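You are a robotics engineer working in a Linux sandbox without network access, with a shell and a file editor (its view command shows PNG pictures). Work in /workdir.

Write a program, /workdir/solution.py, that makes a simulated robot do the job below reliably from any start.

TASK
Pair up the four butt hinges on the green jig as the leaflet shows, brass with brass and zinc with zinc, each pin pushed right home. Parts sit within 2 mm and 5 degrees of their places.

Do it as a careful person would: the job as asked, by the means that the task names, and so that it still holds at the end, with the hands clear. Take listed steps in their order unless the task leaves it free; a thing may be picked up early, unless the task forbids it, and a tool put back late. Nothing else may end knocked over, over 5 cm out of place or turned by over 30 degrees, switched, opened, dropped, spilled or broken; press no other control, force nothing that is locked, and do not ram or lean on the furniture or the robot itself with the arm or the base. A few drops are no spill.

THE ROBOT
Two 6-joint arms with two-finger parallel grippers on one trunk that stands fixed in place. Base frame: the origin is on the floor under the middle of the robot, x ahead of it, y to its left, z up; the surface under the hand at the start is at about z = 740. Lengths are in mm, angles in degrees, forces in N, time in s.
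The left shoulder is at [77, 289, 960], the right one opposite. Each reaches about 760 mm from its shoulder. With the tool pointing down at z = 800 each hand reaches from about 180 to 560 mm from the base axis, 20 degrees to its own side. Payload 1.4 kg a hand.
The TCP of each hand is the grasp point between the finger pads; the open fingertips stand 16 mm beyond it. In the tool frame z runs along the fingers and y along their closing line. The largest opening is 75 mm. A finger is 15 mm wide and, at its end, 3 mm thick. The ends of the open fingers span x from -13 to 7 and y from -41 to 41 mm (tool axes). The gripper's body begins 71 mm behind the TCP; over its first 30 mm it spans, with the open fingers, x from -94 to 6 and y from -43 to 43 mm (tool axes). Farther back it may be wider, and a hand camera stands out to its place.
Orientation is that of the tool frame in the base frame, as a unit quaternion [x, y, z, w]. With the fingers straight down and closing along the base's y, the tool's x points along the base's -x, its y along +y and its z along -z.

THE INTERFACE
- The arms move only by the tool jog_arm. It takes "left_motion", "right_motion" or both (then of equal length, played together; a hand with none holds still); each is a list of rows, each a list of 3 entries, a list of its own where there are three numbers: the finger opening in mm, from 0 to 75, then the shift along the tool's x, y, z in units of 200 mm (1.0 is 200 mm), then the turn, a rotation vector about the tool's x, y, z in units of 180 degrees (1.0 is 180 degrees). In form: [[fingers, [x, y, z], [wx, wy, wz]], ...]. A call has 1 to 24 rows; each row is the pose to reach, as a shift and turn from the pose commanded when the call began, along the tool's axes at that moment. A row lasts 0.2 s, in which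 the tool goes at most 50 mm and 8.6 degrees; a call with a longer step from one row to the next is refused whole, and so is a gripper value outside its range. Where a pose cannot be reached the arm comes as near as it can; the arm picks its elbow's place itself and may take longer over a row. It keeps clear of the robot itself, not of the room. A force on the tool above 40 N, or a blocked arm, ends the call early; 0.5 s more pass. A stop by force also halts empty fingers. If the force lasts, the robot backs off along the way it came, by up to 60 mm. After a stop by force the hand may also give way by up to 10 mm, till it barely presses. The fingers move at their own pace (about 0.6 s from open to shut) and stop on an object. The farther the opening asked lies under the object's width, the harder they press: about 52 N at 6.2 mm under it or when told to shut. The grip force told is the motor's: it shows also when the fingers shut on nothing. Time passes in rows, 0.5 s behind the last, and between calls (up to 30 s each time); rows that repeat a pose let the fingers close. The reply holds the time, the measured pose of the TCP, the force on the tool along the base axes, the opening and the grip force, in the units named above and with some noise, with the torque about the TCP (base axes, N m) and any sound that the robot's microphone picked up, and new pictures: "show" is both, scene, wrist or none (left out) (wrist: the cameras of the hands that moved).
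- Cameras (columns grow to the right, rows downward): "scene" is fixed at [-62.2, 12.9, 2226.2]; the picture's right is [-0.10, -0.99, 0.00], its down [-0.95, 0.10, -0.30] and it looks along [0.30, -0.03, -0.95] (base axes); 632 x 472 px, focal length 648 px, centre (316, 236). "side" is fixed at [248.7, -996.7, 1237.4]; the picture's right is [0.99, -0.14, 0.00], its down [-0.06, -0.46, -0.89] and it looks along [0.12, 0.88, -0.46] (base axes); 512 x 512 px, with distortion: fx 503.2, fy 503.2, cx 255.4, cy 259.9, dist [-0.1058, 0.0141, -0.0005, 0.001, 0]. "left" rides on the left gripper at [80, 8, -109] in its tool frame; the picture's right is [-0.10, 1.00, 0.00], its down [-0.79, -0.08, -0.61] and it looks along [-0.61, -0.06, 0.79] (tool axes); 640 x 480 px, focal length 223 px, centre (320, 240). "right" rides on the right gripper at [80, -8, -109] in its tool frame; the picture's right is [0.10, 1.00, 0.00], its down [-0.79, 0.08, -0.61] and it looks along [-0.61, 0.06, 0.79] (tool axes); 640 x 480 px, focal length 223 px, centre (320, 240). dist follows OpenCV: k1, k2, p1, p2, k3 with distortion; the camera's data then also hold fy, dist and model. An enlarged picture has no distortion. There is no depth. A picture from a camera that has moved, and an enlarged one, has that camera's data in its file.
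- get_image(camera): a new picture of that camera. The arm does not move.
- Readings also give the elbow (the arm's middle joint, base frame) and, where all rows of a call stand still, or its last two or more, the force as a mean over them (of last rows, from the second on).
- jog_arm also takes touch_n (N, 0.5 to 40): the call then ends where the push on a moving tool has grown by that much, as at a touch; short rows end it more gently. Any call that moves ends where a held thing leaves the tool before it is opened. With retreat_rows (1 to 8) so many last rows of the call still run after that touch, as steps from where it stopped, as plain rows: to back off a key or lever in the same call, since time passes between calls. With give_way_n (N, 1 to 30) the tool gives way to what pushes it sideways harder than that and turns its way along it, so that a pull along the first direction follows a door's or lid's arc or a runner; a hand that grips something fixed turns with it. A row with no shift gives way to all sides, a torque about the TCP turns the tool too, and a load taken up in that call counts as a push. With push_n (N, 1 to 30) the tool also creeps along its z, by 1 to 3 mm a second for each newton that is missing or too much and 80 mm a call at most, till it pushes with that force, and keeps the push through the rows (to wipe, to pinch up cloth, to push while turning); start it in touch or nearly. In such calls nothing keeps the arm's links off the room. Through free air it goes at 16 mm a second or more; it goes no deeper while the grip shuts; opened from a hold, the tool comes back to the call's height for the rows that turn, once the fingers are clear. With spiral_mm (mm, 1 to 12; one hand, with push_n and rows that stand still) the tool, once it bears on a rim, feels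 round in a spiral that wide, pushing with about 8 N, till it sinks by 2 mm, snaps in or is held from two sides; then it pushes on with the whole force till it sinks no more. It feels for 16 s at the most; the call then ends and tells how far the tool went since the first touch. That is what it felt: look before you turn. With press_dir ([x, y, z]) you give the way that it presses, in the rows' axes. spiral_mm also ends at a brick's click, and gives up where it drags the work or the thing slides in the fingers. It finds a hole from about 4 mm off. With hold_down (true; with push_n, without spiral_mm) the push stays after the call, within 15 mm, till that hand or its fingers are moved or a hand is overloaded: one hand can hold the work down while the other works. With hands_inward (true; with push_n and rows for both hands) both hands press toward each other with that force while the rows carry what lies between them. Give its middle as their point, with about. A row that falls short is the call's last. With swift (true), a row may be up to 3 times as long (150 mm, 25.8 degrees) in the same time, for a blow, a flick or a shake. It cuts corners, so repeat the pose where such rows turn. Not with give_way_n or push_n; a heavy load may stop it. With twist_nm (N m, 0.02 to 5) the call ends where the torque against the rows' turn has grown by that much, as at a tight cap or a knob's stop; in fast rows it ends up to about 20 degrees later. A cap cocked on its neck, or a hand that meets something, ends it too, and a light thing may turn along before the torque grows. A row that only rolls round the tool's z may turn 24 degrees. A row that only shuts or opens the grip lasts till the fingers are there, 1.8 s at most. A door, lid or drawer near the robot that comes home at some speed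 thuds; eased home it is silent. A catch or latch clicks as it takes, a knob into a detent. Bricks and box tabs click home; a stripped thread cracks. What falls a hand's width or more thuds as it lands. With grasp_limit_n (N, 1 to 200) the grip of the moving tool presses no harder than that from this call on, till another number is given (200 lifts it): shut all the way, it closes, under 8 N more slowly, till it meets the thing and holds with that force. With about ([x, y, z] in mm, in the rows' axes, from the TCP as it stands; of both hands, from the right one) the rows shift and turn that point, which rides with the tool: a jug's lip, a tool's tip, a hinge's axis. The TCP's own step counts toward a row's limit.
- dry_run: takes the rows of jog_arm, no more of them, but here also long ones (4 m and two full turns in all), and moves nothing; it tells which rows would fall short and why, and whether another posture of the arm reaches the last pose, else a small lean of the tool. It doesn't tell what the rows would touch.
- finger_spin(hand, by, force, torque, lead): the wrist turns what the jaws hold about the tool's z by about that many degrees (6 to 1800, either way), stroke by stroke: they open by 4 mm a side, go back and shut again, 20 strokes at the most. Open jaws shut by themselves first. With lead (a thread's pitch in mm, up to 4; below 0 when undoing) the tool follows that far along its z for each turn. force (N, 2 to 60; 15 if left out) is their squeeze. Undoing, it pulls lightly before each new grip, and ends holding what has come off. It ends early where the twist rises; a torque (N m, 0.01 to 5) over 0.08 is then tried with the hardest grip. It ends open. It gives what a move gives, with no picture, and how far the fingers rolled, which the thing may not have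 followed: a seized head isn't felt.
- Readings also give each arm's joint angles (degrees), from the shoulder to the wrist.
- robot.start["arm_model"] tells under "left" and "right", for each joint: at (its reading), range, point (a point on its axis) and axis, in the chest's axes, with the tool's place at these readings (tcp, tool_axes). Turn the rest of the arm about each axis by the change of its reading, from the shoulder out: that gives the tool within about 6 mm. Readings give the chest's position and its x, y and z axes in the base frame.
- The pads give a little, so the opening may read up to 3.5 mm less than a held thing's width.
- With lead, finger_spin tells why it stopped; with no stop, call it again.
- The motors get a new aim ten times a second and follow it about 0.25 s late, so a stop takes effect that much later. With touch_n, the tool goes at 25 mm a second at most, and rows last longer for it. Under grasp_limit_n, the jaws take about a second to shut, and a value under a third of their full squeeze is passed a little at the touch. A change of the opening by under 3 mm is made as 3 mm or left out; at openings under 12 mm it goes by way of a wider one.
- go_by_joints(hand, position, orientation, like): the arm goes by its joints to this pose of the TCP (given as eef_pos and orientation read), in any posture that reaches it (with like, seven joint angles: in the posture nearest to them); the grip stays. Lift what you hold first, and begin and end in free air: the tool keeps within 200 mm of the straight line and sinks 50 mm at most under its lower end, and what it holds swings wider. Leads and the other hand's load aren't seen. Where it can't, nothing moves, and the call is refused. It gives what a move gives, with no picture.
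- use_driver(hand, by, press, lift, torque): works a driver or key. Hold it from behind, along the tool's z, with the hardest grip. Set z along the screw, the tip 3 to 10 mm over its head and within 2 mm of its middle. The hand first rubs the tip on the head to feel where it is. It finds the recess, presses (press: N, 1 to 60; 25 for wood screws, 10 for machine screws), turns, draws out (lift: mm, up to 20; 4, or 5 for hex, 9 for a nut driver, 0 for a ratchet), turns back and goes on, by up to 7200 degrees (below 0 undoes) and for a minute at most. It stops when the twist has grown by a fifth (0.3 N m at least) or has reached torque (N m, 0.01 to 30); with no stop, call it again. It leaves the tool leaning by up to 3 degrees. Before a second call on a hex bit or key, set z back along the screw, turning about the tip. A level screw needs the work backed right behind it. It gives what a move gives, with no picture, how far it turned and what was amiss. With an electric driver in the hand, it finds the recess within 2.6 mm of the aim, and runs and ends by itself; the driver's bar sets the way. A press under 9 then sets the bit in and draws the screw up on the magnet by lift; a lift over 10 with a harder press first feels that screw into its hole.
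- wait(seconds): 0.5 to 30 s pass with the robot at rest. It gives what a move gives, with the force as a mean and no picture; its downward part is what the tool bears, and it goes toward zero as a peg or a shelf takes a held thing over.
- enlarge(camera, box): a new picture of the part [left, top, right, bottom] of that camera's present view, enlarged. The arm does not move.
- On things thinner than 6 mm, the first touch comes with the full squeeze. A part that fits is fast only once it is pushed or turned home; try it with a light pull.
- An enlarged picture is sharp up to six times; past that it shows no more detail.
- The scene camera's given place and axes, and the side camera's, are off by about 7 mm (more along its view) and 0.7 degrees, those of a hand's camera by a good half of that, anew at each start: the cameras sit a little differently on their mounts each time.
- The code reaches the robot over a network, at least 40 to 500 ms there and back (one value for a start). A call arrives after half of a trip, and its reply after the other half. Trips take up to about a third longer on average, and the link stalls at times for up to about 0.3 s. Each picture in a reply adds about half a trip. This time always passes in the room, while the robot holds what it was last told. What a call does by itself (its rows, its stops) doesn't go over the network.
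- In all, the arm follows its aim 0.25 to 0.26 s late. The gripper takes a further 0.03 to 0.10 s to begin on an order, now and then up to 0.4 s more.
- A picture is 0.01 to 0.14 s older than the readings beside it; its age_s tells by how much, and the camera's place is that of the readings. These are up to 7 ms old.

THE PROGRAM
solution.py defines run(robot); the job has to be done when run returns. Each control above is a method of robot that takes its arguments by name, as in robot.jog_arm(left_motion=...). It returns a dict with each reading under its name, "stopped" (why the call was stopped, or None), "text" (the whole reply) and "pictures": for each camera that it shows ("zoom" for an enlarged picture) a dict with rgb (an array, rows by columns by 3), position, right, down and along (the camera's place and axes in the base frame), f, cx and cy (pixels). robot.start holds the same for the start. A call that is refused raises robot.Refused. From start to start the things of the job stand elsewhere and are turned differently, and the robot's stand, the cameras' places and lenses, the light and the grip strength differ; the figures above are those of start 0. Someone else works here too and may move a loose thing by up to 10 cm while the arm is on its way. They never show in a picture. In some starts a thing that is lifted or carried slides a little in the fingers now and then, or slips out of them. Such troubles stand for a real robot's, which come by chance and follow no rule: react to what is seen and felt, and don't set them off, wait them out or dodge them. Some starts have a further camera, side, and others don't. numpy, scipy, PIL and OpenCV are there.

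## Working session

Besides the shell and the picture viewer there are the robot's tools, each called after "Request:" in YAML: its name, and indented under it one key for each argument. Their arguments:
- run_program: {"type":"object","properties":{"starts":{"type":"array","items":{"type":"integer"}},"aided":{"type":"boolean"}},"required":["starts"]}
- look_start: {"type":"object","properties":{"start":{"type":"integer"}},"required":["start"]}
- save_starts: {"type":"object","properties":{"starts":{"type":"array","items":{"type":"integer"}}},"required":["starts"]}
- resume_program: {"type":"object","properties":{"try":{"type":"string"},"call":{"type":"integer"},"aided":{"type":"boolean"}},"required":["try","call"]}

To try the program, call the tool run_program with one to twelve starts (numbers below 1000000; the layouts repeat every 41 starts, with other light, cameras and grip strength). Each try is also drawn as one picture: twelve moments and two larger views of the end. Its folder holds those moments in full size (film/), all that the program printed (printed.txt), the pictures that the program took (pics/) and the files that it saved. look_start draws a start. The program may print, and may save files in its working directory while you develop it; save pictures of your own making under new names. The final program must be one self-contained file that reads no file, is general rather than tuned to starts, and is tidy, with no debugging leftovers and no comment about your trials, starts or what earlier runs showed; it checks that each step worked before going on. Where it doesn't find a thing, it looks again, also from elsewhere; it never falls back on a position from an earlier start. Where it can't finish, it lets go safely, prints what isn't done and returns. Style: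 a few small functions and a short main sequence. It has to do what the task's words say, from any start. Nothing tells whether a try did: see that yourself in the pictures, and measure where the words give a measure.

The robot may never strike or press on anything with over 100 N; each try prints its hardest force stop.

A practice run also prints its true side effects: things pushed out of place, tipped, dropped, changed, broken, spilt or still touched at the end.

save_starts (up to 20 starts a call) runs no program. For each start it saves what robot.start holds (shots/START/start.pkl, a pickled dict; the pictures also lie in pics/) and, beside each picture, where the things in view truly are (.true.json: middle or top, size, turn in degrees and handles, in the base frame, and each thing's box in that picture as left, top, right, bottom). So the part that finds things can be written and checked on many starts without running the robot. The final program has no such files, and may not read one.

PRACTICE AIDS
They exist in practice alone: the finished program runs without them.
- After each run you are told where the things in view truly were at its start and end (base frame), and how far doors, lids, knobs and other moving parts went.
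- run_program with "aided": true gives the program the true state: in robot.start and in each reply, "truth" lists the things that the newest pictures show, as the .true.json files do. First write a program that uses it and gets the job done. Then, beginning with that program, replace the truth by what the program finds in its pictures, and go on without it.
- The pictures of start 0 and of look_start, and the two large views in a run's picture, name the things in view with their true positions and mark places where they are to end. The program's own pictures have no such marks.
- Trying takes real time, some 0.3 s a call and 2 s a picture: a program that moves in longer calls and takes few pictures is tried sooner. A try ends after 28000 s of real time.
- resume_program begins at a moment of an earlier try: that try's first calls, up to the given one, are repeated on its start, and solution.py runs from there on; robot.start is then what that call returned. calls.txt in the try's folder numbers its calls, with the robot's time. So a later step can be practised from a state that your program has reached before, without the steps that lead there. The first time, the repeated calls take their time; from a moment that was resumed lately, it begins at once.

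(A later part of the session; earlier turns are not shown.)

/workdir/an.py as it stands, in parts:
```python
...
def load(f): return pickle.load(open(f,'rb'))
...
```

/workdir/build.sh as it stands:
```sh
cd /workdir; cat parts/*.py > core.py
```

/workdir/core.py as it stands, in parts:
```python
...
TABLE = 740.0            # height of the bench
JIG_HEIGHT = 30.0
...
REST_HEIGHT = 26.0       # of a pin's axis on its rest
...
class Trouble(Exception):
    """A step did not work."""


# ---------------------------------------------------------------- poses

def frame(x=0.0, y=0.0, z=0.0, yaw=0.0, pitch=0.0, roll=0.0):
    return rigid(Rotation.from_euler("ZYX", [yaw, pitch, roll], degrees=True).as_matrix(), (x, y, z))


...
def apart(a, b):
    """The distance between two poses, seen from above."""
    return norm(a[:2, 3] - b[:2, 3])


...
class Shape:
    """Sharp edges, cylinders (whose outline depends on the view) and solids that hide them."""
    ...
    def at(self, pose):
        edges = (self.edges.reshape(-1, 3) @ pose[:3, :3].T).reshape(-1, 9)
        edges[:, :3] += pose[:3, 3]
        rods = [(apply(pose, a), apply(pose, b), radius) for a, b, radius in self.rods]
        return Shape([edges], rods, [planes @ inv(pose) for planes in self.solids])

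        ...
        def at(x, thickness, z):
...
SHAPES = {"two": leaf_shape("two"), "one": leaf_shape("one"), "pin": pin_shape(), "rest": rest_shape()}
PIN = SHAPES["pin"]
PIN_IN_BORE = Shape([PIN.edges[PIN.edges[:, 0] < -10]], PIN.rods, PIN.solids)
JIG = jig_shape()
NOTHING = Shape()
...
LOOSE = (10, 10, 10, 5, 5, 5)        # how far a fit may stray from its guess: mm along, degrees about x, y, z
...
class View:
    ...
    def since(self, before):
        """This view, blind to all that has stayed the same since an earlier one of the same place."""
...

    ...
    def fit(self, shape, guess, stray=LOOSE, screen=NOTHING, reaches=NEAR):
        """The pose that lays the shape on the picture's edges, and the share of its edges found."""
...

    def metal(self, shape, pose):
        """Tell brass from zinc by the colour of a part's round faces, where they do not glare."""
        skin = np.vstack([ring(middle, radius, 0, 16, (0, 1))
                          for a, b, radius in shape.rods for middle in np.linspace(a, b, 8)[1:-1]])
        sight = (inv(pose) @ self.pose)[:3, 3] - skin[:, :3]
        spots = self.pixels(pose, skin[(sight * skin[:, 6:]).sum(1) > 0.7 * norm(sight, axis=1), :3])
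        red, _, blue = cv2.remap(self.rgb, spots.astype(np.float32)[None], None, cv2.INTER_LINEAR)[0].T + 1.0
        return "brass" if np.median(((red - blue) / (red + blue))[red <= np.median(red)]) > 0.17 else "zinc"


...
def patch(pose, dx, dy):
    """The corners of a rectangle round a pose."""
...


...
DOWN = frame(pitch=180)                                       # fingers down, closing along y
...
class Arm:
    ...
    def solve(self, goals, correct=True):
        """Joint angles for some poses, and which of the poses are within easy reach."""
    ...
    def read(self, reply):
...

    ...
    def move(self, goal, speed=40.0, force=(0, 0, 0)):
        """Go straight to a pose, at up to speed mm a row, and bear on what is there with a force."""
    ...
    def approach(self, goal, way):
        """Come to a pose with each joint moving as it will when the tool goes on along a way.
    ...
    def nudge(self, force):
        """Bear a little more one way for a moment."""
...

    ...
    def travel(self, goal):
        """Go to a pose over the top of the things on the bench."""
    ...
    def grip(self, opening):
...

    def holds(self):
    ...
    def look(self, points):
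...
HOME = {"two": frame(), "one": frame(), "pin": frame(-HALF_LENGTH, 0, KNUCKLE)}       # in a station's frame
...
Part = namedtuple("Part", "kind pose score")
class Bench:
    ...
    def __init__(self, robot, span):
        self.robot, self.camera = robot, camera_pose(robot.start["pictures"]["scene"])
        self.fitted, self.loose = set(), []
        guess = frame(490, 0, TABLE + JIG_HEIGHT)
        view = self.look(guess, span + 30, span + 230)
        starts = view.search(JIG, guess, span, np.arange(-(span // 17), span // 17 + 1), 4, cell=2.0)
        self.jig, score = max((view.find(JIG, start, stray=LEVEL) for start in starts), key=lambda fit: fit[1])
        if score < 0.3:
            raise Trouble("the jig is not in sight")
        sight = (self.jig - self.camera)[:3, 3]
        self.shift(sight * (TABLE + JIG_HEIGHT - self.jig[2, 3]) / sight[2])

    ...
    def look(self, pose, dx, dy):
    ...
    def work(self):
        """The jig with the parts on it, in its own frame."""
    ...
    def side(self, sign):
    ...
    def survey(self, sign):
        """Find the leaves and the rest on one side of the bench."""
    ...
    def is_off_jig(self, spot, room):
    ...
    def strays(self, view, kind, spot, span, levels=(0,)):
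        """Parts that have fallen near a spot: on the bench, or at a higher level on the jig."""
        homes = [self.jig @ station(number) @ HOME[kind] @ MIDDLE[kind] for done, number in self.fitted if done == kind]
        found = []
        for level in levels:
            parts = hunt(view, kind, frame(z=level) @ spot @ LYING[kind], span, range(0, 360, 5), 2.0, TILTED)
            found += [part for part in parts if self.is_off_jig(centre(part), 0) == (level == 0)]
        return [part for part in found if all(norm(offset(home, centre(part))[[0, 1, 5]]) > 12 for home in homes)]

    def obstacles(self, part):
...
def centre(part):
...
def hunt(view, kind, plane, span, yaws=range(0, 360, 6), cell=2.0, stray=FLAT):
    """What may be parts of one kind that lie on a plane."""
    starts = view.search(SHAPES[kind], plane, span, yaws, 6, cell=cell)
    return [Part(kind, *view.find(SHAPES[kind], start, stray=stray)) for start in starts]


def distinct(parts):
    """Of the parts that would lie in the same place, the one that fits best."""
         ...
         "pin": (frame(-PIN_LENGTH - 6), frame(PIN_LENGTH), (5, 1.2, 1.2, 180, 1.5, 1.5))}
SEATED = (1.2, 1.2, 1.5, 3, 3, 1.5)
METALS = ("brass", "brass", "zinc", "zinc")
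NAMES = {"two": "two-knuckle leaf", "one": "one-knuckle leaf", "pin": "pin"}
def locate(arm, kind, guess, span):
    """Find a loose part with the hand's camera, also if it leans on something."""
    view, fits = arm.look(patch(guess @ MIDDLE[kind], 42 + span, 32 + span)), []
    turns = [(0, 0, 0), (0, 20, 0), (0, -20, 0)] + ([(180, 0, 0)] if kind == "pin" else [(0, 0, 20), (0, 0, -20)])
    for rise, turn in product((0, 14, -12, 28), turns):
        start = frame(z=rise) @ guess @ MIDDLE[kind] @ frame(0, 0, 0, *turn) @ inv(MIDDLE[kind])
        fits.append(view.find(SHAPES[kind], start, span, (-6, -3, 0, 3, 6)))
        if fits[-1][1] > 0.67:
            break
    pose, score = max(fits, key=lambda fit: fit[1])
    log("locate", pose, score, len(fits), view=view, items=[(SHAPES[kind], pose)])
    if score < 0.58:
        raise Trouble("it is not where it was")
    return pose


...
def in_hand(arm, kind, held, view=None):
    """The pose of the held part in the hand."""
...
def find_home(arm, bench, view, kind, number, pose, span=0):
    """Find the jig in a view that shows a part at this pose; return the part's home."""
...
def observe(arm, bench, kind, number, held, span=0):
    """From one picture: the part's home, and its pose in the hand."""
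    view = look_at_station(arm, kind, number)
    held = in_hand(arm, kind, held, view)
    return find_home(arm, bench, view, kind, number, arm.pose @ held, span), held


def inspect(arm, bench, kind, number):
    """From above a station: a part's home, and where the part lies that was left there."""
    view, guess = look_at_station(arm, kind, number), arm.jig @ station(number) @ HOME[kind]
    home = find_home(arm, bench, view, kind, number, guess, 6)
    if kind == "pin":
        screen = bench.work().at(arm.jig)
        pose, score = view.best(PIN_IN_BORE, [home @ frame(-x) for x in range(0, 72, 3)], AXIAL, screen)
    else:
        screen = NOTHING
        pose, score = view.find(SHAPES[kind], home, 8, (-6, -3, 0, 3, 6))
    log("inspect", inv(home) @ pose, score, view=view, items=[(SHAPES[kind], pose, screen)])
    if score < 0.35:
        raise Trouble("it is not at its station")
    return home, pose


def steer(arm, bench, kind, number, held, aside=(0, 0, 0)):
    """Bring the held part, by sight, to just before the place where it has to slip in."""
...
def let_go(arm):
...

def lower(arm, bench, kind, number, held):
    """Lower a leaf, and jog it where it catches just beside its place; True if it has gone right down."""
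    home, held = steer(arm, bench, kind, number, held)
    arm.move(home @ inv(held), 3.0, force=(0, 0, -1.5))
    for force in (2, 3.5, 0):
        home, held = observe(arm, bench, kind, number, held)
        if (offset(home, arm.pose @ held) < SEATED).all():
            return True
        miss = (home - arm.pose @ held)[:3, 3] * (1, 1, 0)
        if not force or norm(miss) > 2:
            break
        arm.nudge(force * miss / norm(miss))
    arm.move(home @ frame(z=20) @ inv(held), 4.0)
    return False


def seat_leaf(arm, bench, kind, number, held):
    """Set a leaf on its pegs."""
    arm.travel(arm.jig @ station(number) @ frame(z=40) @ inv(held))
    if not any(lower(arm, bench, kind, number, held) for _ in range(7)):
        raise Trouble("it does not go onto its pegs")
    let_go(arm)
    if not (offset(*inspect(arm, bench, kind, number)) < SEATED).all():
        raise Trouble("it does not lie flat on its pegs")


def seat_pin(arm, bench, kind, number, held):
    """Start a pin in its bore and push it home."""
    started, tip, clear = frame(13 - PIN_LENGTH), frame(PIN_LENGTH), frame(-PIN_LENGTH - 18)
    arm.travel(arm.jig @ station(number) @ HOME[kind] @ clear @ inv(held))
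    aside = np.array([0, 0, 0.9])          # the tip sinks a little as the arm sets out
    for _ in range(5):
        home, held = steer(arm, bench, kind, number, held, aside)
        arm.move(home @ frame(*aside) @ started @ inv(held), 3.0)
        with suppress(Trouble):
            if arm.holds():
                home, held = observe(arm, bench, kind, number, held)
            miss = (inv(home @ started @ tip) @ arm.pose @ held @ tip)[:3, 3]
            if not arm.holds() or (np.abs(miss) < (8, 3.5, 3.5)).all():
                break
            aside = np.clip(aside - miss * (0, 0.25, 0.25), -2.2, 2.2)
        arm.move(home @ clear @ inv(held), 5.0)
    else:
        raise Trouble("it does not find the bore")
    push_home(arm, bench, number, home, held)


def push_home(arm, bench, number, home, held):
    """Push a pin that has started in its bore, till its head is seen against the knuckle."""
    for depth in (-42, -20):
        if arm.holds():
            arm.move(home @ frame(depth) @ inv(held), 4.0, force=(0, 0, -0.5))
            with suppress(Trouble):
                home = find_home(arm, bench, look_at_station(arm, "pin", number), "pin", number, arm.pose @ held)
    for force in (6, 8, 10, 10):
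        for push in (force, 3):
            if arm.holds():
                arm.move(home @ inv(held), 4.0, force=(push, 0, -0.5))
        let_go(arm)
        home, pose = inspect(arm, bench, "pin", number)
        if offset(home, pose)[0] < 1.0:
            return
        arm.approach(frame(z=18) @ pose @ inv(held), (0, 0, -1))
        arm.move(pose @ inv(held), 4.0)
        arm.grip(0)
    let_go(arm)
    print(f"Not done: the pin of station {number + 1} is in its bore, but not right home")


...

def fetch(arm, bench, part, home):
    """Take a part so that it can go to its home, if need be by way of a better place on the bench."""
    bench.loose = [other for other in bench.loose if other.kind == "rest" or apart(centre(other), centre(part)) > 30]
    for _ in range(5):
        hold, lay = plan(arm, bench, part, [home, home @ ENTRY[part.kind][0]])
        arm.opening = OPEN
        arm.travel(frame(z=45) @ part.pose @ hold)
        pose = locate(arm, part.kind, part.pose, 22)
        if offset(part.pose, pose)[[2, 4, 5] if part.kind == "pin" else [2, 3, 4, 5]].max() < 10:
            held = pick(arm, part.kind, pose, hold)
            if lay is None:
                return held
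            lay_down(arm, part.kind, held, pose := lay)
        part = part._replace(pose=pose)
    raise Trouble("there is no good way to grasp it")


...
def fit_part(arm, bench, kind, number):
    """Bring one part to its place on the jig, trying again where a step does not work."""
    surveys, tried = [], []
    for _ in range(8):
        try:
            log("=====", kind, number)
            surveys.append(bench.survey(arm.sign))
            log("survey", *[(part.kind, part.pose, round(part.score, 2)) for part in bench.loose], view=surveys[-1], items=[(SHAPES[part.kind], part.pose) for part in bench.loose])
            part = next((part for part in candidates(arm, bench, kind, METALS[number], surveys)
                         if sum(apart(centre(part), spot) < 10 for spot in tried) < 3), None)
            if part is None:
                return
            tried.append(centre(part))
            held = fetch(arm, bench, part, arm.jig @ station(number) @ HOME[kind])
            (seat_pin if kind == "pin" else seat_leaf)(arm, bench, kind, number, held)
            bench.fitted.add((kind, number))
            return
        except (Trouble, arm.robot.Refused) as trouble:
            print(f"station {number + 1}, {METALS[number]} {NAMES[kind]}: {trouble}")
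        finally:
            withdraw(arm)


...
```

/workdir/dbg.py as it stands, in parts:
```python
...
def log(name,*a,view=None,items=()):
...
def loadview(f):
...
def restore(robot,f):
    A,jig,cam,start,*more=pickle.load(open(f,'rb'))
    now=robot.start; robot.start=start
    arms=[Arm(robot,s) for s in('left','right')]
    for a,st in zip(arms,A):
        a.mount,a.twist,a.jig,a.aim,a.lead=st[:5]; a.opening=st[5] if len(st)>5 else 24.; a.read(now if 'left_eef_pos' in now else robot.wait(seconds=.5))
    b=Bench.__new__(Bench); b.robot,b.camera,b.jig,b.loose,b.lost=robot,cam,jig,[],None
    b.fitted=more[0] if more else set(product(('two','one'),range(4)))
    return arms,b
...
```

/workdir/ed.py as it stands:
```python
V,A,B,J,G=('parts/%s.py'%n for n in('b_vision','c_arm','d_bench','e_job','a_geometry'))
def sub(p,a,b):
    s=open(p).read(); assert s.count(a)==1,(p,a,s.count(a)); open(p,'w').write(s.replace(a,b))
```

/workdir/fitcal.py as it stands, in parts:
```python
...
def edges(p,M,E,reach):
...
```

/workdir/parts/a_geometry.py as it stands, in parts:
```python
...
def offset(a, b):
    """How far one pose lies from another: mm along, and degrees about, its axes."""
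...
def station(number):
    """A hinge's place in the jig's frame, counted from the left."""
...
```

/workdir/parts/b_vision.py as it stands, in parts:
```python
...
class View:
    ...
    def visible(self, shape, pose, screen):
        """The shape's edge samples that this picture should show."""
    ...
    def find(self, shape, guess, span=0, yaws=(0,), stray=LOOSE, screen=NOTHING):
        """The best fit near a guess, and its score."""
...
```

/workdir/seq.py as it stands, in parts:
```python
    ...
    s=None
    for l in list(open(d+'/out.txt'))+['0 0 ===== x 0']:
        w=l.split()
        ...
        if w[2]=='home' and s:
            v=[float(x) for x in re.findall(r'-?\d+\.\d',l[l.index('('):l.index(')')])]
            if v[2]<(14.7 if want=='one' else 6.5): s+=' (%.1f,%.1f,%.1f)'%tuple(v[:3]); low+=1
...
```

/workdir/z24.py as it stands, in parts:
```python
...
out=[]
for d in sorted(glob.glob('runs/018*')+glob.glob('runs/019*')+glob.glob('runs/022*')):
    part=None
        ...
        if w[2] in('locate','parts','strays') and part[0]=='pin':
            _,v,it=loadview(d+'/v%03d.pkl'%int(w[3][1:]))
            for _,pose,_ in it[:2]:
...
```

```bash
cd /workdir && nproc && cat > z25.py <<'E'
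from dbg import *
import glob,re
from multiprocessing import Pool
FIX=(.3,.3,.3,.3,.3,.3)
def job(a):
    d,n,part,tag=a; out=[]
    _,v,it=loadview(d+'/v%03d.pkl'%n); work,jig,screen=it[0]
    home=jig@station(part[1])
    kinds=('two',) if part[0]=='one' else ('two','one')
    for k in kinds:
        sc=screen+(SHAPES['one' if k=='two' else 'two'].at(home) if part[0]=='pin' else NOTHING)
        pose,score=v.find(SHAPES[k],home,20,(-6,-3,0,3,6),screen=sc)
        s0=v.fit(SHAPES[k],home,FIX,sc,(.8,))[1]
        out.append((d[5:],n,part,k,tag,len(v.visible(SHAPES[k],home,sc)),score,s0,offset(home,pose)))
    return out
J=[]
for d in sorted(glob.glob('runs/019*')+glob.glob('runs/022*')):
    part=None; L=[l for l in open(d+'/out.txt')]
    for i,l in enumerate(L):
        w=l.split()
        if len(w)<4: continue
        if w[2]=='=====': part=(w[3],int(w[4])); c=0
        if w[2]=='home' and part[0]!='two':
            v=[float(x) for x in re.findall(r'-?\d+\.\d',l[l.index('('):l.index(')')])]
            ins=' inspect' in L[i+1]
            if part[0]=='one' and (v[2]>15 or ins) or part[0]=='pin' and v[0]<-78:
                c+=1
                if c<=3 or ins or d.endswith('15'): J.append((d,int(w[3][1:]),part,'ins' if ins else 'steer'))
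print(len(J))
R=[r for o in Pool(2).map(job,J) for r in o]
pickle.dump(R,open('z25.pkl','wb'))
E
OMP_NUM_THREADS=1 timeout 570 python3 z25.py; python3 - <<'E'
import pickle,numpy as np
np.set_printoptions(precision=1,suppress=True,linewidth=200)
R=pickle.load(open('/workdir/z25.pkl','rb'))
bad=lambda r:r[0]=='022_start15' and r[2][1]==1 and r[3]=='two' and r[1]>144
for k,tag in(('one','steer'),('one','ins'),('pin','steer')):
    G=[r for r in R if r[2][0]==k and r[4]==tag and not bad(r)]
    print(k,tag,len(G),'n',min(r[5] for r in G),'score',np.sort([r[6] for r in G])[:4].round(2).tolist(),'s0',np.sort([r[7] for r in G])[:4].round(2).tolist(),'gain',np.sort([r[6]-r[7] for r in G])[-4:].round(2).tolist())
    print(np.sort([r[8] for r in G],0)[-3:])
for r in R:
    if bad(r) or (r[8]>(1.5,1.5,2,3,3,2)).any(): print(r[:6],'%.2f %.2f'%r[6:8],r[8])
E
```

```text
2
407
one steer 184 n 245 score [0.66, 0.66, 0.66, 0.67] s0 [0.65, 0.65, 0.66, 0.66] gain [0.02, 0.03, 0.03, 0.03]
[[0.8 0.2 0.8 0.4 0.3 0.5]
 [0.8 0.2 0.8 0.5 0.3 0.5]
 [0.8 0.2 0.9 0.5 0.3 0.6]]
one ins 60 n 308 score [0.65, 0.66, 0.68, 0.69] s0 [0.64, 0.65, 0.65, 0.67] gain [0.04, 0.04, 0.05, 0.13]
[[0.7 0.3 0.8 0.4 0.4 0.6]
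 [0.7 0.3 0.8 0.4 0.4 0.6]
 [0.7 0.3 0.8 0.5 0.4 0.6]]
pin steer 299 n 0 score [0.0, 0.0, 0.0, 0.0] s0 [0.0, 0.0, 0.0, 0.0] gain [0.89, 0.92, 0.94, 0.94]
[[23.2 21.9  5.   4.1  3.7  5.5]
 [25.5 22.1  5.5  4.3  4.2  6.4]
 [29.5 23.7  5.8  5.   6.3  6.6]]
('019_start10', 149, ('pin', 0), 'one', 'steer', 10) 0.06 0.00 [19.4 13.9  2.4  0.3  0.3  3. ]
('019_start10', 163, ('pin', 1), 'two', 'steer', 57) 0.79 0.45 [1.9 1.  1.3 0.  0.9 0.3]
('019_start10', 212, ('pin', 2), 'one', 'steer', 12) 0.86 0.00 [4.5 0.5 2.7 0.  2.  0.3]
('019_start10', 226, ('pin', 3), 'one', 'steer', 15) 0.94 0.00 [4.3 0.4 2.  0.  1.1 0.6]
('019_start10', 228, ('pin', 3), 'one', 'steer', 15) 0.94 0.00 [4.5 0.4 2.2 0.  1.1 0.8]
('019_start10', 230, ('pin', 3), 'one', 'steer', 15) 0.89 0.00 [4.3 0.4 2.1 0.  1.1 0.7]
('019_start11', 223, ('pin', 0), 'two', 'steer', 80) 0.69 0.62 [2.4 0.  0.1 0.  1.4 0.1]
('019_start11', 223, ('pin', 0), 'one', 'steer', 27) 0.87 0.87 [2.9 0.2 1.  0.4 0.2 0.5]
('019_start11', 225, ('pin', 0), 'one', 'steer', 34) 0.88 0.67 [2.1 0.4 0.3 3.1 0.3 0.3]
('019_start11', 241, ('pin', 1), 'one', 'steer', 31) 0.79 0.65 [3.2 0.2 0.9 1.9 0.6 0.2]
('019_start11', 243, ('pin', 1), 'one', 'steer', 29) 0.85 0.76 [2.1 0.  0.8 0.3 0.  0.7]
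('019_start11', 245, ('pin', 1), 'one', 'steer', 34) 0.81 0.65 [1.3 0.2 0.1 3.  0.1 0.4]
('019_start11', 263, ('pin', 2), 'two', 'steer', 97) 0.82 0.76 [2.9 0.2 0.6 1.  0.3 0.3]
('019_start11', 263, ('pin', 2), 'one', 'steer', 16) 0.48 0.00 [15.   0.3  1.5  0.2  2.1  1.5]
('019_start11', 265, ('pin', 2), 'two', 'steer', 97) 0.80 0.71 [3.7 0.1 0.8 1.2 0.4 0.3]
('019_start11', 265, ('pin', 2), 'one', 'steer', 20) 0.59 0.57 [8.2 0.6 3.4 0.1 2.4 0.4]
('019_start11', 269, ('pin', 2), 'two', 'steer', 84) 0.86 0.76 [4.6 0.1 0.8 1.4 0.5 0.1]
('019_start11', 269, ('pin', 2), 'one', 'steer', 16) 0.66 0.00 [5.4 0.4 1.8 0.5 0.8 0.1]
('019_start11', 285, ('pin', 3), 'two', 'steer', 95) 0.89 0.84 [1.5 0.1 0.5 0.  0.2 0.3]
('019_start11', 285, ('pin', 3), 'one', 'steer', 17) 0.83 0.00 [4.3 0.5 2.1 0.  1.2 0.2]
('019_start11', 287, ('pin', 3), 'two', 'steer', 84) 0.90 0.85 [2.  0.  0.7 0.4 0.2 0.3]
('019_start11', 287, ('pin', 3), 'one', 'steer', 17) 0.82 0.00 [11.8 10.7  4.8  0.   0.9  0.4]
('019_start11', 291, ('pin', 3), 'two', 'steer', 79) 0.89 0.85 [2.3 0.  0.8 0.5 0.2 0. ]
('019_start11', 291, ('pin', 3), 'one', 'steer', 15) 0.88 0.00 [4.5 0.2 2.  0.  1.1 0.2]
('019_start12', 179, ('pin', 1), 'two', 'steer', 49) 0.36 0.28 [5.  1.7 0.6 0.  0.2 0.3]
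('019_start12', 187, ('pin', 1), 'one', 'steer', 14) 0.18 0.00 [10.  17.5  3.7  0.1  0.8  2.6]
('019_start12', 191, ('pin', 1), 'two', 'steer', 58) 0.64 0.46 [7.9 2.1 2.6 0.  1.3 2.5]
('019_start12', 251, ('pin', 3), 'two', 'steer', 64) 0.70 0.70 [1.6 0.1 1.2 0.2 0.6 0.2]
('019_start12', 253, ('pin', 3), 'one', 'steer', 8) 0.84 0.00 [4.9 0.6 2.5 0.  0.4 0.7]
('019_start13', 164, ('pin', 0), 'one', 'steer', 45) 0.70 0.68 [2.6 0.2 1.2 0.8 0.4 0.8]
('019_start13', 182, ('pin', 1), 'one', 'steer', 42) 0.74 0.62 [2.9 1.1 1.  0.  0.5 0.2]
('019_start13', 196, ('pin', 2), 'two', 'steer', 98) 0.84 0.77 [2.9 0.2 1.1 0.1 0.2 0.2]
('019_start13', 196, ('pin', 2), 'one', 'steer', 17) 0.33 0.00 [18.1 13.8  0.5  0.   1.4  0.5]
('019_start13', 198, ('pin', 2), 'two', 'steer', 80) 0.84 0.80 [2.7 0.1 1.  0.6 0.3 0.3]
('019_start13', 198, ('pin', 2), 'one', 'steer', 16) 0.81 0.00 [5.2 0.3 2.1 0.  1.  0. ]
('019_start13', 212, ('pin', 3), 'two', 'steer', 94) 0.82 0.78 [2.4 0.2 0.8 0.4 0.1 0.1]
('019_start13', 212, ('pin', 3), 'one', 'steer', 16) 0.88 0.00 [4.4 0.4 1.5 0.  0.9 0.2]
('019_start13', 214, ('pin', 3), 'two', 'steer', 84) 0.86 0.82 [1.9 0.1 0.6 0.4 0.2 0.2]
('019_start13', 214, ('pin', 3), 'one', 'steer', 16) 0.81 0.00 [4.5 0.5 1.6 0.  1.  0.5]
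('019_start5', 230, ('pin', 0), 'two', 'steer', 57) 0.78 0.72 [1.6 0.  0.8 0.  0.1 0.5]
('019_start5', 230, ('pin', 0), 'one', 'steer', 55) 0.72 0.65 [3.2 0.3 1.5 1.  0.1 1. ]
('019_start5', 232, ('pin', 0), 'one', 'steer', 33) 0.78 0.66 [2.2 0.2 1.1 0.7 0.2 1.2]
('019_start5', 250, ('pin', 1), 'two', 'steer', 126) 0.71 0.63 [0.8 0.4 0.4 4.1 0.2 0.2]
('019_start5', 252, ('pin', 1), 'one', 'steer', 35) 0.87 0.66 [2.1 0.7 1.4 2.1 1.  1.4]
('019_start5', 266, ('pin', 2), 'one', 'steer', 15) 0.77 0.00 [4.9 0.5 2.  0.  0.9 0.9]
('019_start5', 268, ('pin', 2), 'two', 'steer', 82) 0.83 0.79 [1.5 0.1 0.7 0.  0.1 0.6]
('019_start5', 268, ('pin', 2), 'one', 'steer', 16) 0.29 0.00 [15.  14.5  0.3  0.1  0.7  1.5]
('019_start5', 282, ('pin', 3), 'one', 'steer', 16) 0.76 0.00 [4.3 0.4 2.  0.  1.1 1. ]
('019_start5', 284, ('pin', 3), 'two', 'steer', 70) 0.86 0.82 [1.9 0.  0.8 0.5 0.2 0.5]
('019_start5', 284, ('pin', 3), 'one', 'steer', 15) 0.92 0.00 [4.5 0.3 2.1 0.  1.  0.7]
('019_start5', 286, ('pin', 3), 'one', 'steer', 16) 0.84 0.00 [4.2 0.4 1.9 0.  1.1 1. ]
('019_start6', 197, ('pin', 0), 'two', 'steer', 77) 0.74 0.72 [1.6 0.2 0.5 0.  1.7 0.3]
('019_start6', 197, ('pin', 0), 'one', 'steer', 15) 0.20 0.00 [ 0.6 21.9  0.1  2.3  0.6  4.7]
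('019_start6', 199, ('pin', 0), 'two', 'steer', 60) 0.79 0.75 [2.5 0.3 0.5 0.  2.2 0.4]
('019_start6', 213, ('pin', 1), 'one', 'steer', 35) 0.83 0.60 [6.3 0.2 2.4 0.2 0.  1.1]
('019_start6', 215, ('pin', 1), 'one', 'steer', 41) 0.81 0.53 [0.6 0.9 0.1 4.3 0.5 0.2]
('019_start6', 217, ('pin', 1), 'one', 'steer', 35) 0.81 0.62 [2.8 0.2 1.5 0.8 0.2 1.2]
('019_start6', 231, ('pin', 2), 'two', 'steer', 100) 0.68 0.58 [1.6 0.9 1.1 1.1 2.8 1.7]
('019_start6', 231, ('pin', 2), 'one', 'steer', 21) 0.60 0.64 [5.1 1.6 1.3 0.  0.2 2.2]
('019_start6', 233, ('pin', 2), 'two', 'steer', 70) 0.77 0.69 [4.6 0.1 1.9 1.3 0.8 0.4]
('019_start6', 233, ('pin', 2), 'one', 'steer', 16) 0.48 0.00 [21.3 14.9  1.7  0.2  1.1  0.1]
('019_start6', 235, ('pin', 2), 'two', 'steer', 78) 0.71 0.60 [6.4 0.1 2.6 2.  1.  0.8]
('019_start6', 235, ('pin', 2), 'one', 'steer', 15) 0.75 0.00 [5.8 0.6 3.  0.  1.8 0.3]
('019_start6', 269, ('pin', 3), 'two', 'steer', 68) 0.64 0.56 [2.5 0.7 0.3 2.3 1.2 1.2]
('019_start6', 271, ('pin', 3), 'two', 'steer', 71) 0.79 0.70 [3.2 0.  1.2 1.3 0.6 0.5]
('019_start6', 271, ('pin', 3), 'one', 'steer', 16) 0.63 0.00 [5.7 0.6 2.8 0.  1.1 0.9]
('019_start6', 273, ('pin', 3), 'two', 'steer', 70) 0.79 0.65 [5.  0.  1.9 1.7 0.8 0.6]
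('019_start6', 273, ('pin', 3), 'one', 'steer', 13) 0.65 0.00 [5.5 0.5 2.8 0.  1.6 0.4]
('019_start7', 173, ('pin', 0), 'one', 'steer', 17) 0.36 0.00 [19.7 20.6  0.1  0.7  0.6  1.2]
('019_start7', 175, ('pin', 0), 'one', 'steer', 19) 0.87 0.00 [4.2 0.4 2.1 5.  1.2 0.1]
('019_start7', 189, ('pin', 1), 'one', 'steer', 38) 0.76 0.57 [2.2 0.3 0.3 1.7 0.5 0.7]
('019_start7', 191, ('pin', 1), 'one', 'steer', 46) 0.69 0.66 [2.3 0.5 1.2 0.5 0.5 1.5]
('019_start7', 205, ('pin', 2), 'one', 'steer', 50) 0.78 0.76 [4.3 0.4 1.9 0.7 1.1 0.1]
('019_start7', 207, ('pin', 2), 'two', 'steer', 79) 0.85 0.79 [3.7 0.  1.3 1.7 0.6 0.2]
('019_start7', 207, ('pin', 2), 'one', 'steer', 17) 0.71 0.00 [4.7 0.3 2.2 0.  1.1 0. ]
('019_start7', 211, ('pin', 2), 'two', 'steer', 110) 0.84 0.75 [1.7 0.  0.3 1.2 0.4 0.3]
('019_start7', 237, ('pin', 2), 'two', 'steer', 77) 0.80 0.76 [2.8 0.  0.6 0.8 0.6 0.1]
('019_start7', 237, ('pin', 2), 'one', 'steer', 6) 0.74 0.00 [4.9 0.2 1.9 0.  0.2 0.4]
('019_start7', 239, ('pin', 2), 'two', 'steer', 58) 0.87 0.81 [3.  0.1 0.7 1.  0.5 0.2]
('019_start7', 239, ('pin', 2), 'one', 'steer', 10) 0.84 0.00 [4.5 0.2 2.1 0.  0.7 0.1]
('019_start7', 243, ('pin', 2), 'two', 'steer', 68) 0.83 0.75 [3.6 0.1 0.7 1.3 0.8 0.2]
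('019_start7', 243, ('pin', 2), 'one', 'steer', 6) 0.78 0.00 [4.9 0.2 2.  0.  0.1 0.6]
('019_start7', 259, ('pin', 3), 'one', 'steer', 11) 0.86 0.00 [5.5 0.5 2.2 0.  0.4 0.7]
('019_start7', 261, ('pin', 3), 'two', 'steer', 63) 0.84 0.76 [1.9 0.7 0.7 1.5 0.3 1. ]
('019_start7', 261, ('pin', 3), 'one', 'steer', 9) 0.86 0.00 [6.4 0.7 2.6 0.  0.1 1. ]
('019_start7', 265, ('pin', 3), 'one', 'steer', 0) 0.23 0.00 [ 9.7 16.2  2.1  0.7  1.8  2.1]
('022_start12', 166, ('pin', 0), 'two', 'steer', 45) 0.64 0.55 [5.7 0.1 0.8 0.  2.5 0.4]
('022_start12', 166, ('pin', 0), 'one', 'steer', 7) 0.21 0.00 [20.3 15.4  0.5  0.1  0.1  2.7]
('022_start12', 180, ('pin', 1), 'one', 'steer', 15) 0.64 0.00 [13.1  0.7  5.5  0.4  0.1  0.7]
('022_start12', 182, ('pin', 1), 'one', 'steer', 18) 0.25 0.00 [23.2 18.5  1.4  0.   1.3  2.8]
('022_start12', 198, ('pin', 2), 'two', 'steer', 79) 0.84 0.79 [2.7 0.  1.1 1.  0.5 0.5]
('022_start12', 198, ('pin', 2), 'one', 'steer', 17) 0.75 0.00 [4.5 0.4 2.2 0.  1.2 0.5]
('022_start12', 200, ('pin', 2), 'two', 'steer', 77) 0.85 0.79 [2.8 0.  1.2 0.5 0.3 0.6]
('022_start12', 200, ('pin', 2), 'one', 'steer', 16) 0.38 0.00 [19.5 15.6  2.9  0.1  1.7  0.9]
('022_start12', 216, ('pin', 3), 'two', 'steer', 87) 0.82 0.76 [2.8 0.4 1.  1.1 0.4 0.7]
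('022_start12', 216, ('pin', 3), 'one', 'steer', 12) 0.78 0.00 [4.4 0.3 2.4 0.  2.3 0. ]
('022_start12', 218, ('pin', 3), 'two', 'steer', 77) 0.85 0.79 [3.5 0.  1.2 1.3 0.5 0.2]
('022_start12', 218, ('pin', 3), 'one', 'steer', 18) 0.43 0.00 [ 9.5 15.6  1.2  1.3  2.9  2. ]
('022_start12', 220, ('pin', 3), 'two', 'steer', 80) 0.86 0.80 [3.9 0.  1.3 1.5 0.5 0.2]
('022_start12', 220, ('pin', 3), 'one', 'steer', 18) 0.25 0.00 [ 2.4 13.1  1.2  0.3  0.8  1.5]
('022_start14', 174, ('pin', 0), 'one', 'steer', 49) 0.68 0.61 [12.5  1.   5.   0.6  1.6  0.3]
('022_start14', 176, ('pin', 0), 'one', 'steer', 33) 0.73 0.74 [1.7 0.2 0.4 0.9 0.6 0. ]
('022_start14', 190, ('pin', 1), 'two', 'steer', 106) 0.78 0.74 [1.8 0.  0.5 0.4 0.3 0.1]
('022_start14', 190, ('pin', 1), 'one', 'steer', 35) 0.84 0.70 [2.4 0.3 1.1 0.5 0.5 1. ]
('022_start14', 192, ('pin', 1), 'one', 'steer', 40) 0.81 0.70 [2.6 0.1 1.1 0.6 0.6 0.9]
('022_start14', 194, ('pin', 1), 'one', 'steer', 42) 0.85 0.66 [1.  0.6 0.2 3.3 0.1 0.2]
('022_start14', 208, ('pin', 2), 'two', 'steer', 57) 0.80 0.77 [2.8 0.2 1.1 1.3 0.6 0.5]
('022_start14', 210, ('pin', 2), 'two', 'steer', 50) 0.73 0.70 [1.9 0.2 0.2 0.1 0.7 0.6]
('022_start14', 210, ('pin', 2), 'one', 'steer', 0) 0.00 0.00 [11.6 16.1  1.2  0.2  0.4  4.7]
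('022_start14', 224, ('pin', 3), 'one', 'steer', 0) 0.12 0.00 [11.7 23.7  2.9  0.6  0.2  6.4]
('022_start14', 226, ('pin', 3), 'two', 'steer', 56) 0.78 0.78 [3.4 0.3 1.2 1.1 0.8 0.5]
('022_start14', 228, ('pin', 3), 'two', 'steer', 55) 0.82 0.79 [4.4 0.4 1.7 0.8 0.8 0.2]
('022_start15', 146, ('one', 1), 'two', 'steer', 278) 0.82 0.08 [2.3 4.6 0.3 9.8 0.2 3.2]
('022_start15', 150, ('one', 1), 'two', 'steer', 274) 0.83 0.09 [2.4 4.7 0.3 9.9 0.2 3.2]
('022_start15', 154, ('one', 1), 'two', 'steer', 280) 0.84 0.07 [ 2.1  7.8  0.3 10.5  0.   0. ]
('022_start15', 156, ('one', 1), 'two', 'steer', 280) 0.82 0.07 [ 2.2  7.9  0.3 10.6  0.   0.1]
('022_start15', 158, ('one', 1), 'two', 'steer', 276) 0.83 0.06 [ 2.1  7.9  0.3 10.6  0.   0.1]
('022_start15', 160, ('one', 1), 'two', 'steer', 278) 0.83 0.08 [ 2.1  7.9  0.3 10.6  0.   0.1]
('022_start15', 162, ('one', 1), 'two', 'steer', 267) 0.83 0.05 [ 2.2  7.9  0.4 10.5  0.   0.1]
('022_start15', 164, ('one', 1), 'two', 'steer', 276) 0.84 0.08 [ 2.2  7.9  0.3 10.6  0.   0.1]
('022_start15', 166, ('one', 1), 'two', 'steer', 276) 0.82 0.06 [ 2.1  7.9  0.3 10.6  0.1  0.1]
('022_start15', 170, ('one', 1), 'two', 'steer', 276) 0.81 0.06 [ 2.4 11.   0.6 11.4  0.   0.9]
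('022_start15', 172, ('one', 1), 'two', 'steer', 275) 0.80 0.07 [ 2.4 11.   0.5 11.4  0.   0.8]
('022_start15', 175, ('one', 1), 'two', 'ins', 335) 0.75 0.10 [ 2.2 15.8  0.2 13.5  0.5  2.1]
('022_start15', 220, ('pin', 0), 'two', 'steer', 79) 0.81 0.67 [2.3 0.3 1.  0.  0.2 0.3]
('022_start15', 220, ('pin', 0), 'one', 'steer', 37) 0.84 0.74 [2.1 0.1 0.4 1.2 0.4 0.1]
('022_start15', 222, ('pin', 0), 'two', 'steer', 72) 0.80 0.58 [2.8 0.3 1.2 0.  0.  0.5]
('022_start15', 236, ('pin', 1), 'two', 'steer', 122) 0.50 0.29 [9.4 0.4 4.3 3.6 3.1 2.4]
('022_start15', 238, ('pin', 1), 'two', 'steer', 90) 0.42 0.23 [4.6 0.2 1.9 0.  0.9 2.2]
('022_start15', 238, ('pin', 1), 'one', 'steer', 39) 0.85 0.81 [4.4 0.  1.4 2.7 0.4 0.2]
('022_start15', 240, ('pin', 1), 'two', 'steer', 103) 0.47 0.25 [1.5 0.2 3.2 0.2 5.  2.3]
('022_start15', 256, ('pin', 2), 'two', 'steer', 53) 0.76 0.73 [3.  0.4 0.3 1.6 1.1 0.3]
('022_start15', 256, ('pin', 2), 'one', 'steer', 10) 0.84 0.00 [5.3 0.5 2.3 0.  0.7 0.3]
('022_start15', 258, ('pin', 2), 'one', 'steer', 9) 0.62 0.00 [7.6 0.4 2.7 0.  0.4 1.4]
('022_start15', 269, ('pin', 2), 'one', 'steer', 13) 0.76 0.00 [6.  1.2 2.8 0.  1.2 1. ]
('022_start15', 277, ('pin', 2), 'one', 'steer', 6) 0.48 0.00 [6.3 0.3 2.6 0.  0.2 1.1]
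('022_start15', 286, ('pin', 2), 'one', 'steer', 9) 0.71 0.00 [5.7 1.3 2.4 0.  0.2 1.2]
('022_start15', 288, ('pin', 2), 'one', 'steer', 16) 0.67 0.00 [7.9 0.5 3.5 0.  1.2 1.5]
('022_start15', 304, ('pin', 3), 'one', 'steer', 14) 0.70 0.00 [6.2 1.  2.9 0.  0.5 0.5]
('022_start16', 146, ('pin', 0), 'one', 'steer', 30) 0.84 0.72 [2.  0.1 0.9 0.1 0.2 1. ]
('022_start16', 176, ('pin', 2), 'two', 'steer', 67) 0.80 0.70 [2.9 0.7 1.4 1.6 0.  1. ]
('022_start16', 178, ('pin', 2), 'two', 'steer', 60) 0.79 0.69 [2.  0.3 0.9 1.2 0.2 0.9]
('022_start16', 180, ('pin', 2), 'two', 'steer', 55) 0.78 0.74 [3.5 0.2 0.5 1.8 1.3 0.2]
('022_start16', 180, ('pin', 2), 'one', 'steer', 0) 0.10 0.00 [22.  21.7  2.6  0.5  0.5  5.4]
('022_start16', 200, ('pin', 3), 'two', 'steer', 74) 0.74 0.74 [1.7 0.2 0.5 0.1 0.2 0.3]
('022_start16', 202, ('pin', 3), 'two', 'steer', 86) 0.76 0.70 [3.5 0.  1.  1.4 0.4 0.3]
('022_start16', 202, ('pin', 3), 'one', 'steer', 16) 0.57 0.00 [11.2  0.9  4.   0.   0.9  1.2]
('022_start16', 204, ('pin', 3), 'two', 'steer', 87) 0.77 0.71 [4.  0.1 1.  2.1 0.5 0.3]
('022_start16', 204, ('pin', 3), 'one', 'steer', 17) 0.72 0.00 [5.  0.3 1.9 0.  0.9 0.1]
('022_start17', 153, ('pin', 1), 'two', 'steer', 45) 0.71 0.67 [2.4 0.1 0.4 0.1 1.3 0.2]
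('022_start17', 155, ('pin', 1), 'two', 'steer', 49) 0.69 0.67 [2.9 0.3 1.9 0.  0.9 0.2]
('022_start17', 155, ('pin', 1), 'one', 'steer', 43) 0.69 0.68 [4.1 0.4 2.  0.2 0.8 0.7]
('022_start17', 171, ('pin', 2), 'one', 'steer', 9) 0.82 0.00 [6.9 0.3 3.1 0.  0.  0.1]
('022_start17', 187, ('pin', 3), 'one', 'steer', 9) 0.56 0.00 [6.1 0.3 2.8 0.  0.2 1. ]
('022_start18', 158, ('pin', 0), 'one', 'steer', 58) 0.64 0.57 [2.1 0.4 1.2 2.3 0.2 1.4]
('022_start18', 160, ('pin', 0), 'two', 'steer', 85) 0.76 0.62 [2.3 0.2 0.3 0.4 0.3 0.3]
('022_start18', 160, ('pin', 0), 'one', 'steer', 39) 0.68 0.61 [1.9 0.3 1.  1.2 0.3 1.1]
('022_start18', 192, ('pin', 2), 'two', 'steer', 61) 0.76 0.74 [1.7 0.2 0.7 0.3 0.1 0.1]
('022_start18', 194, ('pin', 2), 'one', 'steer', 28) 0.55 0.72 [ 9.4 16.   3.5  0.8  6.3  4. ]
('022_start18', 216, ('pin', 3), 'two', 'steer', 64) 0.79 0.74 [2.5 0.5 0.7 0.5 0.1 0.3]
('022_start19', 251, ('pin', 0), 'two', 'steer', 60) 0.63 0.46 [6.1 0.5 2.2 0.  1.3 1.5]
('022_start19', 253, ('pin', 0), 'two', 'steer', 36) 0.52 0.46 [6.4 1.7 2.1 0.1 0.8 2.4]
('022_start19', 253, ('pin', 0), 'one', 'steer', 10) 0.22 0.00 [25.5 15.7  2.8  0.4  0.1  2.9]
('022_start19', 255, ('pin', 0), 'two', 'steer', 53) 0.56 0.42 [14.   1.6  4.8  0.1  2.8  0.5]
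('022_start19', 255, ('pin', 0), 'one', 'steer', 10) 0.23 0.00 [29.5 18.8  5.8  2.2  4.2  6.6]
('022_start19', 277, ('pin', 1), 'two', 'steer', 44) 0.68 0.49 [0.2 0.7 1.1 0.2 3.7 0.2]
('022_start19', 277, ('pin', 1), 'one', 'steer', 32) 0.67 0.62 [3.3 0.  1.2 2.1 0.9 0.6]
('022_start19', 279, ('pin', 1), 'two', 'steer', 46) 0.68 0.51 [5.1 1.3 1.8 0.  0.9 0.3]
('022_start19', 279, ('pin', 1), 'one', 'steer', 26) 0.24 0.74 [ 1.3 19.8  2.3  1.1  1.4  2.1]
('022_start19', 293, ('pin', 2), 'two', 'steer', 89) 0.74 0.70 [0.3 0.7 2.  1.5 2.6 1. ]
('022_start19', 309, ('pin', 3), 'two', 'steer', 117) 0.80 0.74 [2.3 0.1 0.8 1.5 0.5 0.2]
('022_start19', 311, ('pin', 3), 'one', 'steer', 18) 0.29 0.00 [ 2.  13.6  1.4  0.   0.3  4.4]
('022_start8', 183, ('pin', 0), 'two', 'steer', 64) 0.83 0.78 [0.4 0.3 2.1 0.  2.6 0.4]
('022_start8', 183, ('pin', 0), 'one', 'steer', 8) 0.39 0.00 [ 0.7 22.1  2.8  2.3  0.3  5.5]
('022_start8', 213, ('pin', 2), 'one', 'steer', 12) 0.70 0.00 [7.9 0.5 3.4 0.  1.  1.6]
('022_start8', 215, ('pin', 2), 'one', 'steer', 18) 0.28 0.00 [ 4.7 15.3  0.3  0.   0.   2.2]
('022_start8', 289, ('pin', 3), 'one', 'steer', 12) 0.74 0.00 [5.2 0.3 2.1 0.  0.8 0.2]
```

```bash
cd /workdir && cat > e2.py <<'E'
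from ed import *
sub(G,'''PIN_IN_BORE = ''','''PIN_END = Shape([PIN.edges[PIN.edges[:, 0] < 10]], PIN.rods[:1], PIN.solids)
PIN_IN_BORE = ''')
sub(V,'''AXIAL = ''','''FIXED = (0.3, 0.3, 0.3, 0.1, 0.1, 0.1)
AXIAL = ''')
sub(V,'''    def metal(self''','''    def recognise(self, kind, guess, span=0, yaws=(0,), stray=LOOSE):
        """Find a loose part; a pin is told from other straight things by its head."""
        pose, score = self.find(SHAPES[kind], guess, span, yaws, stray)
        if kind == "pin":
            score = min(score, self.fit(PIN_END, pose, FIXED, reaches=(0.8,))[1] + 0.15)
        return pose, score

    def metal(self''')
sub(B,'Part(kind, *view.find(SHAPES[kind], start, stray=stray))','Part(kind, *view.recognise(kind, start, stray=stray))')
sub(B,'self.fitted, self.loose = set(), []','self.fitted, self.loose, self.astray = set(), [], []')
sub(B,'''            found += [part for part in parts if self.is_off_jig(centre(part), 0) == (level == 0)]
''','''            found += [part for part in parts
                      if centre(part)[0, 3] > 215 and self.is_off_jig(centre(part), 0) == (level == 0)]
''')
sub(G,'''    """A step did not work."""
''','''    """A step did not work."""


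class Missing(Trouble):
    """A part is not where it seemed to be."""
''')
sub(J,'fits.append(view.find(SHAPES[kind], start, span, (-6, -3, 0, 3, 6)))','fits.append(view.recognise(kind, start, span, YAWS))')
sub(J,'raise Trouble("it is not where it was")','raise Missing("it is not where it was")')
sub(J,'''SEATED = (1.2, 1.2, 1.5, 3, 3, 1.5)
''','''SEATED = np.array([1.2, 1.2, 1.5, 3, 3, 1.5])
# How a leaf is lowered: to which height, with what force, jogged by which forces, and how near to its home.
ONTO_PEGS = (0, 1.5, (2, 3.5), SEATED)
STAGES = {"two": [ONTO_PEGS], "one": [(9.5, 0, (1.3, 2.3), (1.6, 2.2, 12.4, 3, 3, 2)), ONTO_PEGS]}
YAWS = (-6, -3, 0, 3, 6)
''')
sub(J,'''    held = in_hand(arm, kind, held, view)
    return find_home(arm, bench, view, kind, number, arm.pose @ held, span), held
''','''    held = in_hand(arm, kind, held, view)
    home = find_home(arm, bench, view, kind, number, arm.pose @ held, span)
    if kind == "one" and not 2 < offset(home, arm.pose @ held)[2] < 15.5:      # while not bearing on its mate
        mate, score = view.find(SHAPES["two"], home, 20, YAWS, screen=SHAPES[kind].at(arm.pose @ held))
        log("mate", inv(home) @ mate, score)
        if score < 0.4 or not (offset(home, mate) < 1.6 * SEATED).all():
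            bench.fitted.remove(("two", number))
            bench.astray = [Part("two", mate, score)]
            raise Trouble("the other leaf has come off its pegs")
    return home, held
''')
sub(J,'view.find(SHAPES[kind], home, 8, (-6, -3, 0, 3, 6))','view.find(SHAPES[kind], home, 8, YAWS)')
s=open(J).read()
a,b=s.index('def lower('),s.index('def seat_pin(')
s=s[:a]+'''def lower(arm, bench, kind, number, held):
    """Lower a leaf, and jog it where it catches just beside its way; True if it has gone right down."""
    home, held = steer(arm, bench, kind, number, held)
    for height, press, jogs, allowed in STAGES[kind]:
        arm.move(home @ frame(z=height) @ inv(held), 3.0, force=(0, 0, -press))
        for jog in (*jogs, None):
            home, held = observe(arm, bench, kind, number, held)
            if (offset(home, arm.pose @ held) < allowed).all():
                break
            miss = (home - arm.pose @ held)[:3, 3] * (1, 1, 0)
            if jog is None or norm(miss) > 2.3:
                arm.move(home @ frame(z=20) @ inv(held), 4.0)
                return False
            arm.nudge(jog * miss / norm(miss))
    return True


def seat_leaf(arm, bench, kind, number, held):
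    """Set a leaf on its pegs."""
    arm.travel(arm.jig @ station(number) @ frame(z=40) @ inv(held))
    if not any(lower(arm, bench, kind, number, held) for _ in range(8)):
        raise Trouble("it does not go onto its pegs")
    let_go(arm)
    home, pose = inspect(arm, bench, kind, number)
    if not (offset(home, pose) < SEATED).all():
        bench.astray = [Part(kind, pose, 1.0)]
        raise Trouble("it does not lie flat on its pegs")


'''+s[b:]
a,b=s.index('    for force in (6, 8, 10, 10):'),s.index('def fetch(')
s=s[:a]+'''    for force, allowed in ((6, 1.0), (8, 1.5), (10, 1.7), (10, 1.7)):
        for push in (force, 3):
            if arm.holds():
                arm.move(home @ inv(held), 4.0, force=(push, 0, -0.5))
        let_go(arm)
        home, pose = inspect(arm, bench, "pin", number)
        if offset(home, pose)[0] < allowed:
            return
        arm.approach(frame(z=18) @ pose @ inv(held), (0, 0, -1))
        arm.move(pose @ inv(held), 4.0)
        arm.grip(0)
    let_go(arm)
    print(f"Not done: the pin of station {number + 1} is in its bore, but not right home")


def sightings(arm, bench, kind, survey):
    """Views in which to seek a part, the likeliest first, what each seems to show, and the least score to trust."""
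    yield survey, [part for part in bench.loose if part.kind == kind], 0.5
    for rest in (part for part in bench.loose if (part.kind, kind) == ("rest", "pin")):
        view = bench.look(rest.pose, 70, 70)
        yield view, hunt(view, kind, rest.pose @ frame(z=REST_HEIGHT), 60, (-4, 0, 4, 176, 180, 184), 1.0), 0.36
    spots = [frame(x, y * arm.sign, TABLE) for y in (250, 50, 450) for x in (340, 520, 700)]
    for spot in spots:
        view = bench.look(spot, 140, 140)
        yield view, bench.strays(view, kind, spot, 110), 0.48
    for spot in spots:
        if arm.solve(frame(z=170) @ spot @ DOWN)[1][0]:
            arm.opening = 75.0
            arm.travel(frame(z=170) @ spot @ DOWN)
            view = arm.look(patch(spot, 140, 140))
            yield view, bench.strays(view, kind, spot, 110), 0.52


def candidates(arm, bench, kind, metal, surveys):
    """Where a part may lie: first of all where it was last seen, or where one has turned up since the first survey."""
    yield from (part for part in bench.astray if part.kind == kind)
    if len(surveys) > 1:
        parts = bench.strays(surveys[-1].since(surveys[0]), kind, bench.side(arm.sign), 330, (0, JIG_HEIGHT + 4))
        log("strays", *[(part.pose, part.score) for part in distinct(parts)], view=surveys[-1], items=[(SHAPES[kind], part.pose) for part in distinct(parts)[:1]])
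        yield from (part for part in distinct(parts)[:1] if part.score > 0.3)
    for view, parts, least in sightings(arm, bench, kind, surveys[-1]):
        log("parts", *[(part.pose, part.score, view.metal(SHAPES[kind], part.pose)) for part in distinct(parts) if part.score > 0.3], view=view, items=[(SHAPES[kind], part.pose) for part in distinct(parts) if part.score > 0.3])
        parts = [part for part in distinct(parts) if part.score > least and view.metal(SHAPES[kind], part.pose) == metal]
        yield from sorted(parts, key=lambda part: apart(part.pose, bench.jig))


'''+s[b:]
open(J,'w').write(s)
sub(J,'''    for _ in range(8):
        try:
            log("=====", kind, number)''','''    for _ in range(12):
        if kind == "one" and ("two", number) not in bench.fitted:
            fit_part(arm, bench, "two", number)
            if ("two", number) not in bench.fitted:
                return
            surveys = []
        try:
            log("=====", kind, number)''')
sub(J,'for spot in tried) < 3), None)','for spot in tried) < 4), None)')
sub(J,'''            held = fetch(arm, bench, part, arm.jig @ station(number) @ HOME[kind])
''','''            bench.astray = [other for other in bench.astray if other is not part]
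            held = fetch(arm, bench, part, arm.jig @ station(number) @ HOME[kind])
''')
sub(J,'''            print(f"station {number + 1}, {METALS[number]} {NAMES[kind]}: {trouble}")
''','''            print(f"station {number + 1}, {METALS[number]} {NAMES[kind]}: {trouble}")
            if isinstance(trouble, Missing):
                tried.append(tried[-1])
''')
sub('dbg.py','b.loose,b.lost=robot,cam,jig,[],None','b.loose,b.astray=robot,cam,jig,[],[]')
E
python3 e2.py && sh build.sh && python3 -c "import core" && sed -n '/^def fit_part/,/^def prepare/p' core.py | cut -c1-140
```

```text
def fit_part(arm, bench, kind, number):
    """Bring one part to its place on the jig, trying again where a step does not work."""
    surveys, tried = [], []
    for _ in range(12):
        if kind == "one" and ("two", number) not in bench.fitted:
            fit_part(arm, bench, "two", number)
            if ("two", number) not in bench.fitted:
                return
            surveys = []
        try:
            log("=====", kind, number)
            surveys.append(bench.survey(arm.sign))
            log("survey", *[(part.kind, part.pose, round(part.score, 2)) for part in bench.loose], view=surveys[-1], items=[(SHAPES[part.kin
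            part = next((part for part in candidates(arm, bench, kind, METALS[number], surveys)
                         if sum(apart(centre(part), spot) < 10 for spot in tried) < 4), None)
            if part is None:
                return
            tried.append(centre(part))
            bench.astray = [other for other in bench.astray if other is not part]
            held = fetch(arm, bench, part, arm.jig @ station(number) @ HOME[kind])
            (seat_pin if kind == "pin" else seat_leaf)(arm, bench, kind, number, held)
            bench.fitted.add((kind, number))
            return
        except (Trouble, arm.robot.Refused) as trouble:
            print(f"station {number + 1}, {METALS[number]} {NAMES[kind]}: {trouble}")
            if isinstance(trouble, Missing):
                tried.append(tried[-1])
        finally:
            withdraw(arm)


def prepare(robot, arms):
```

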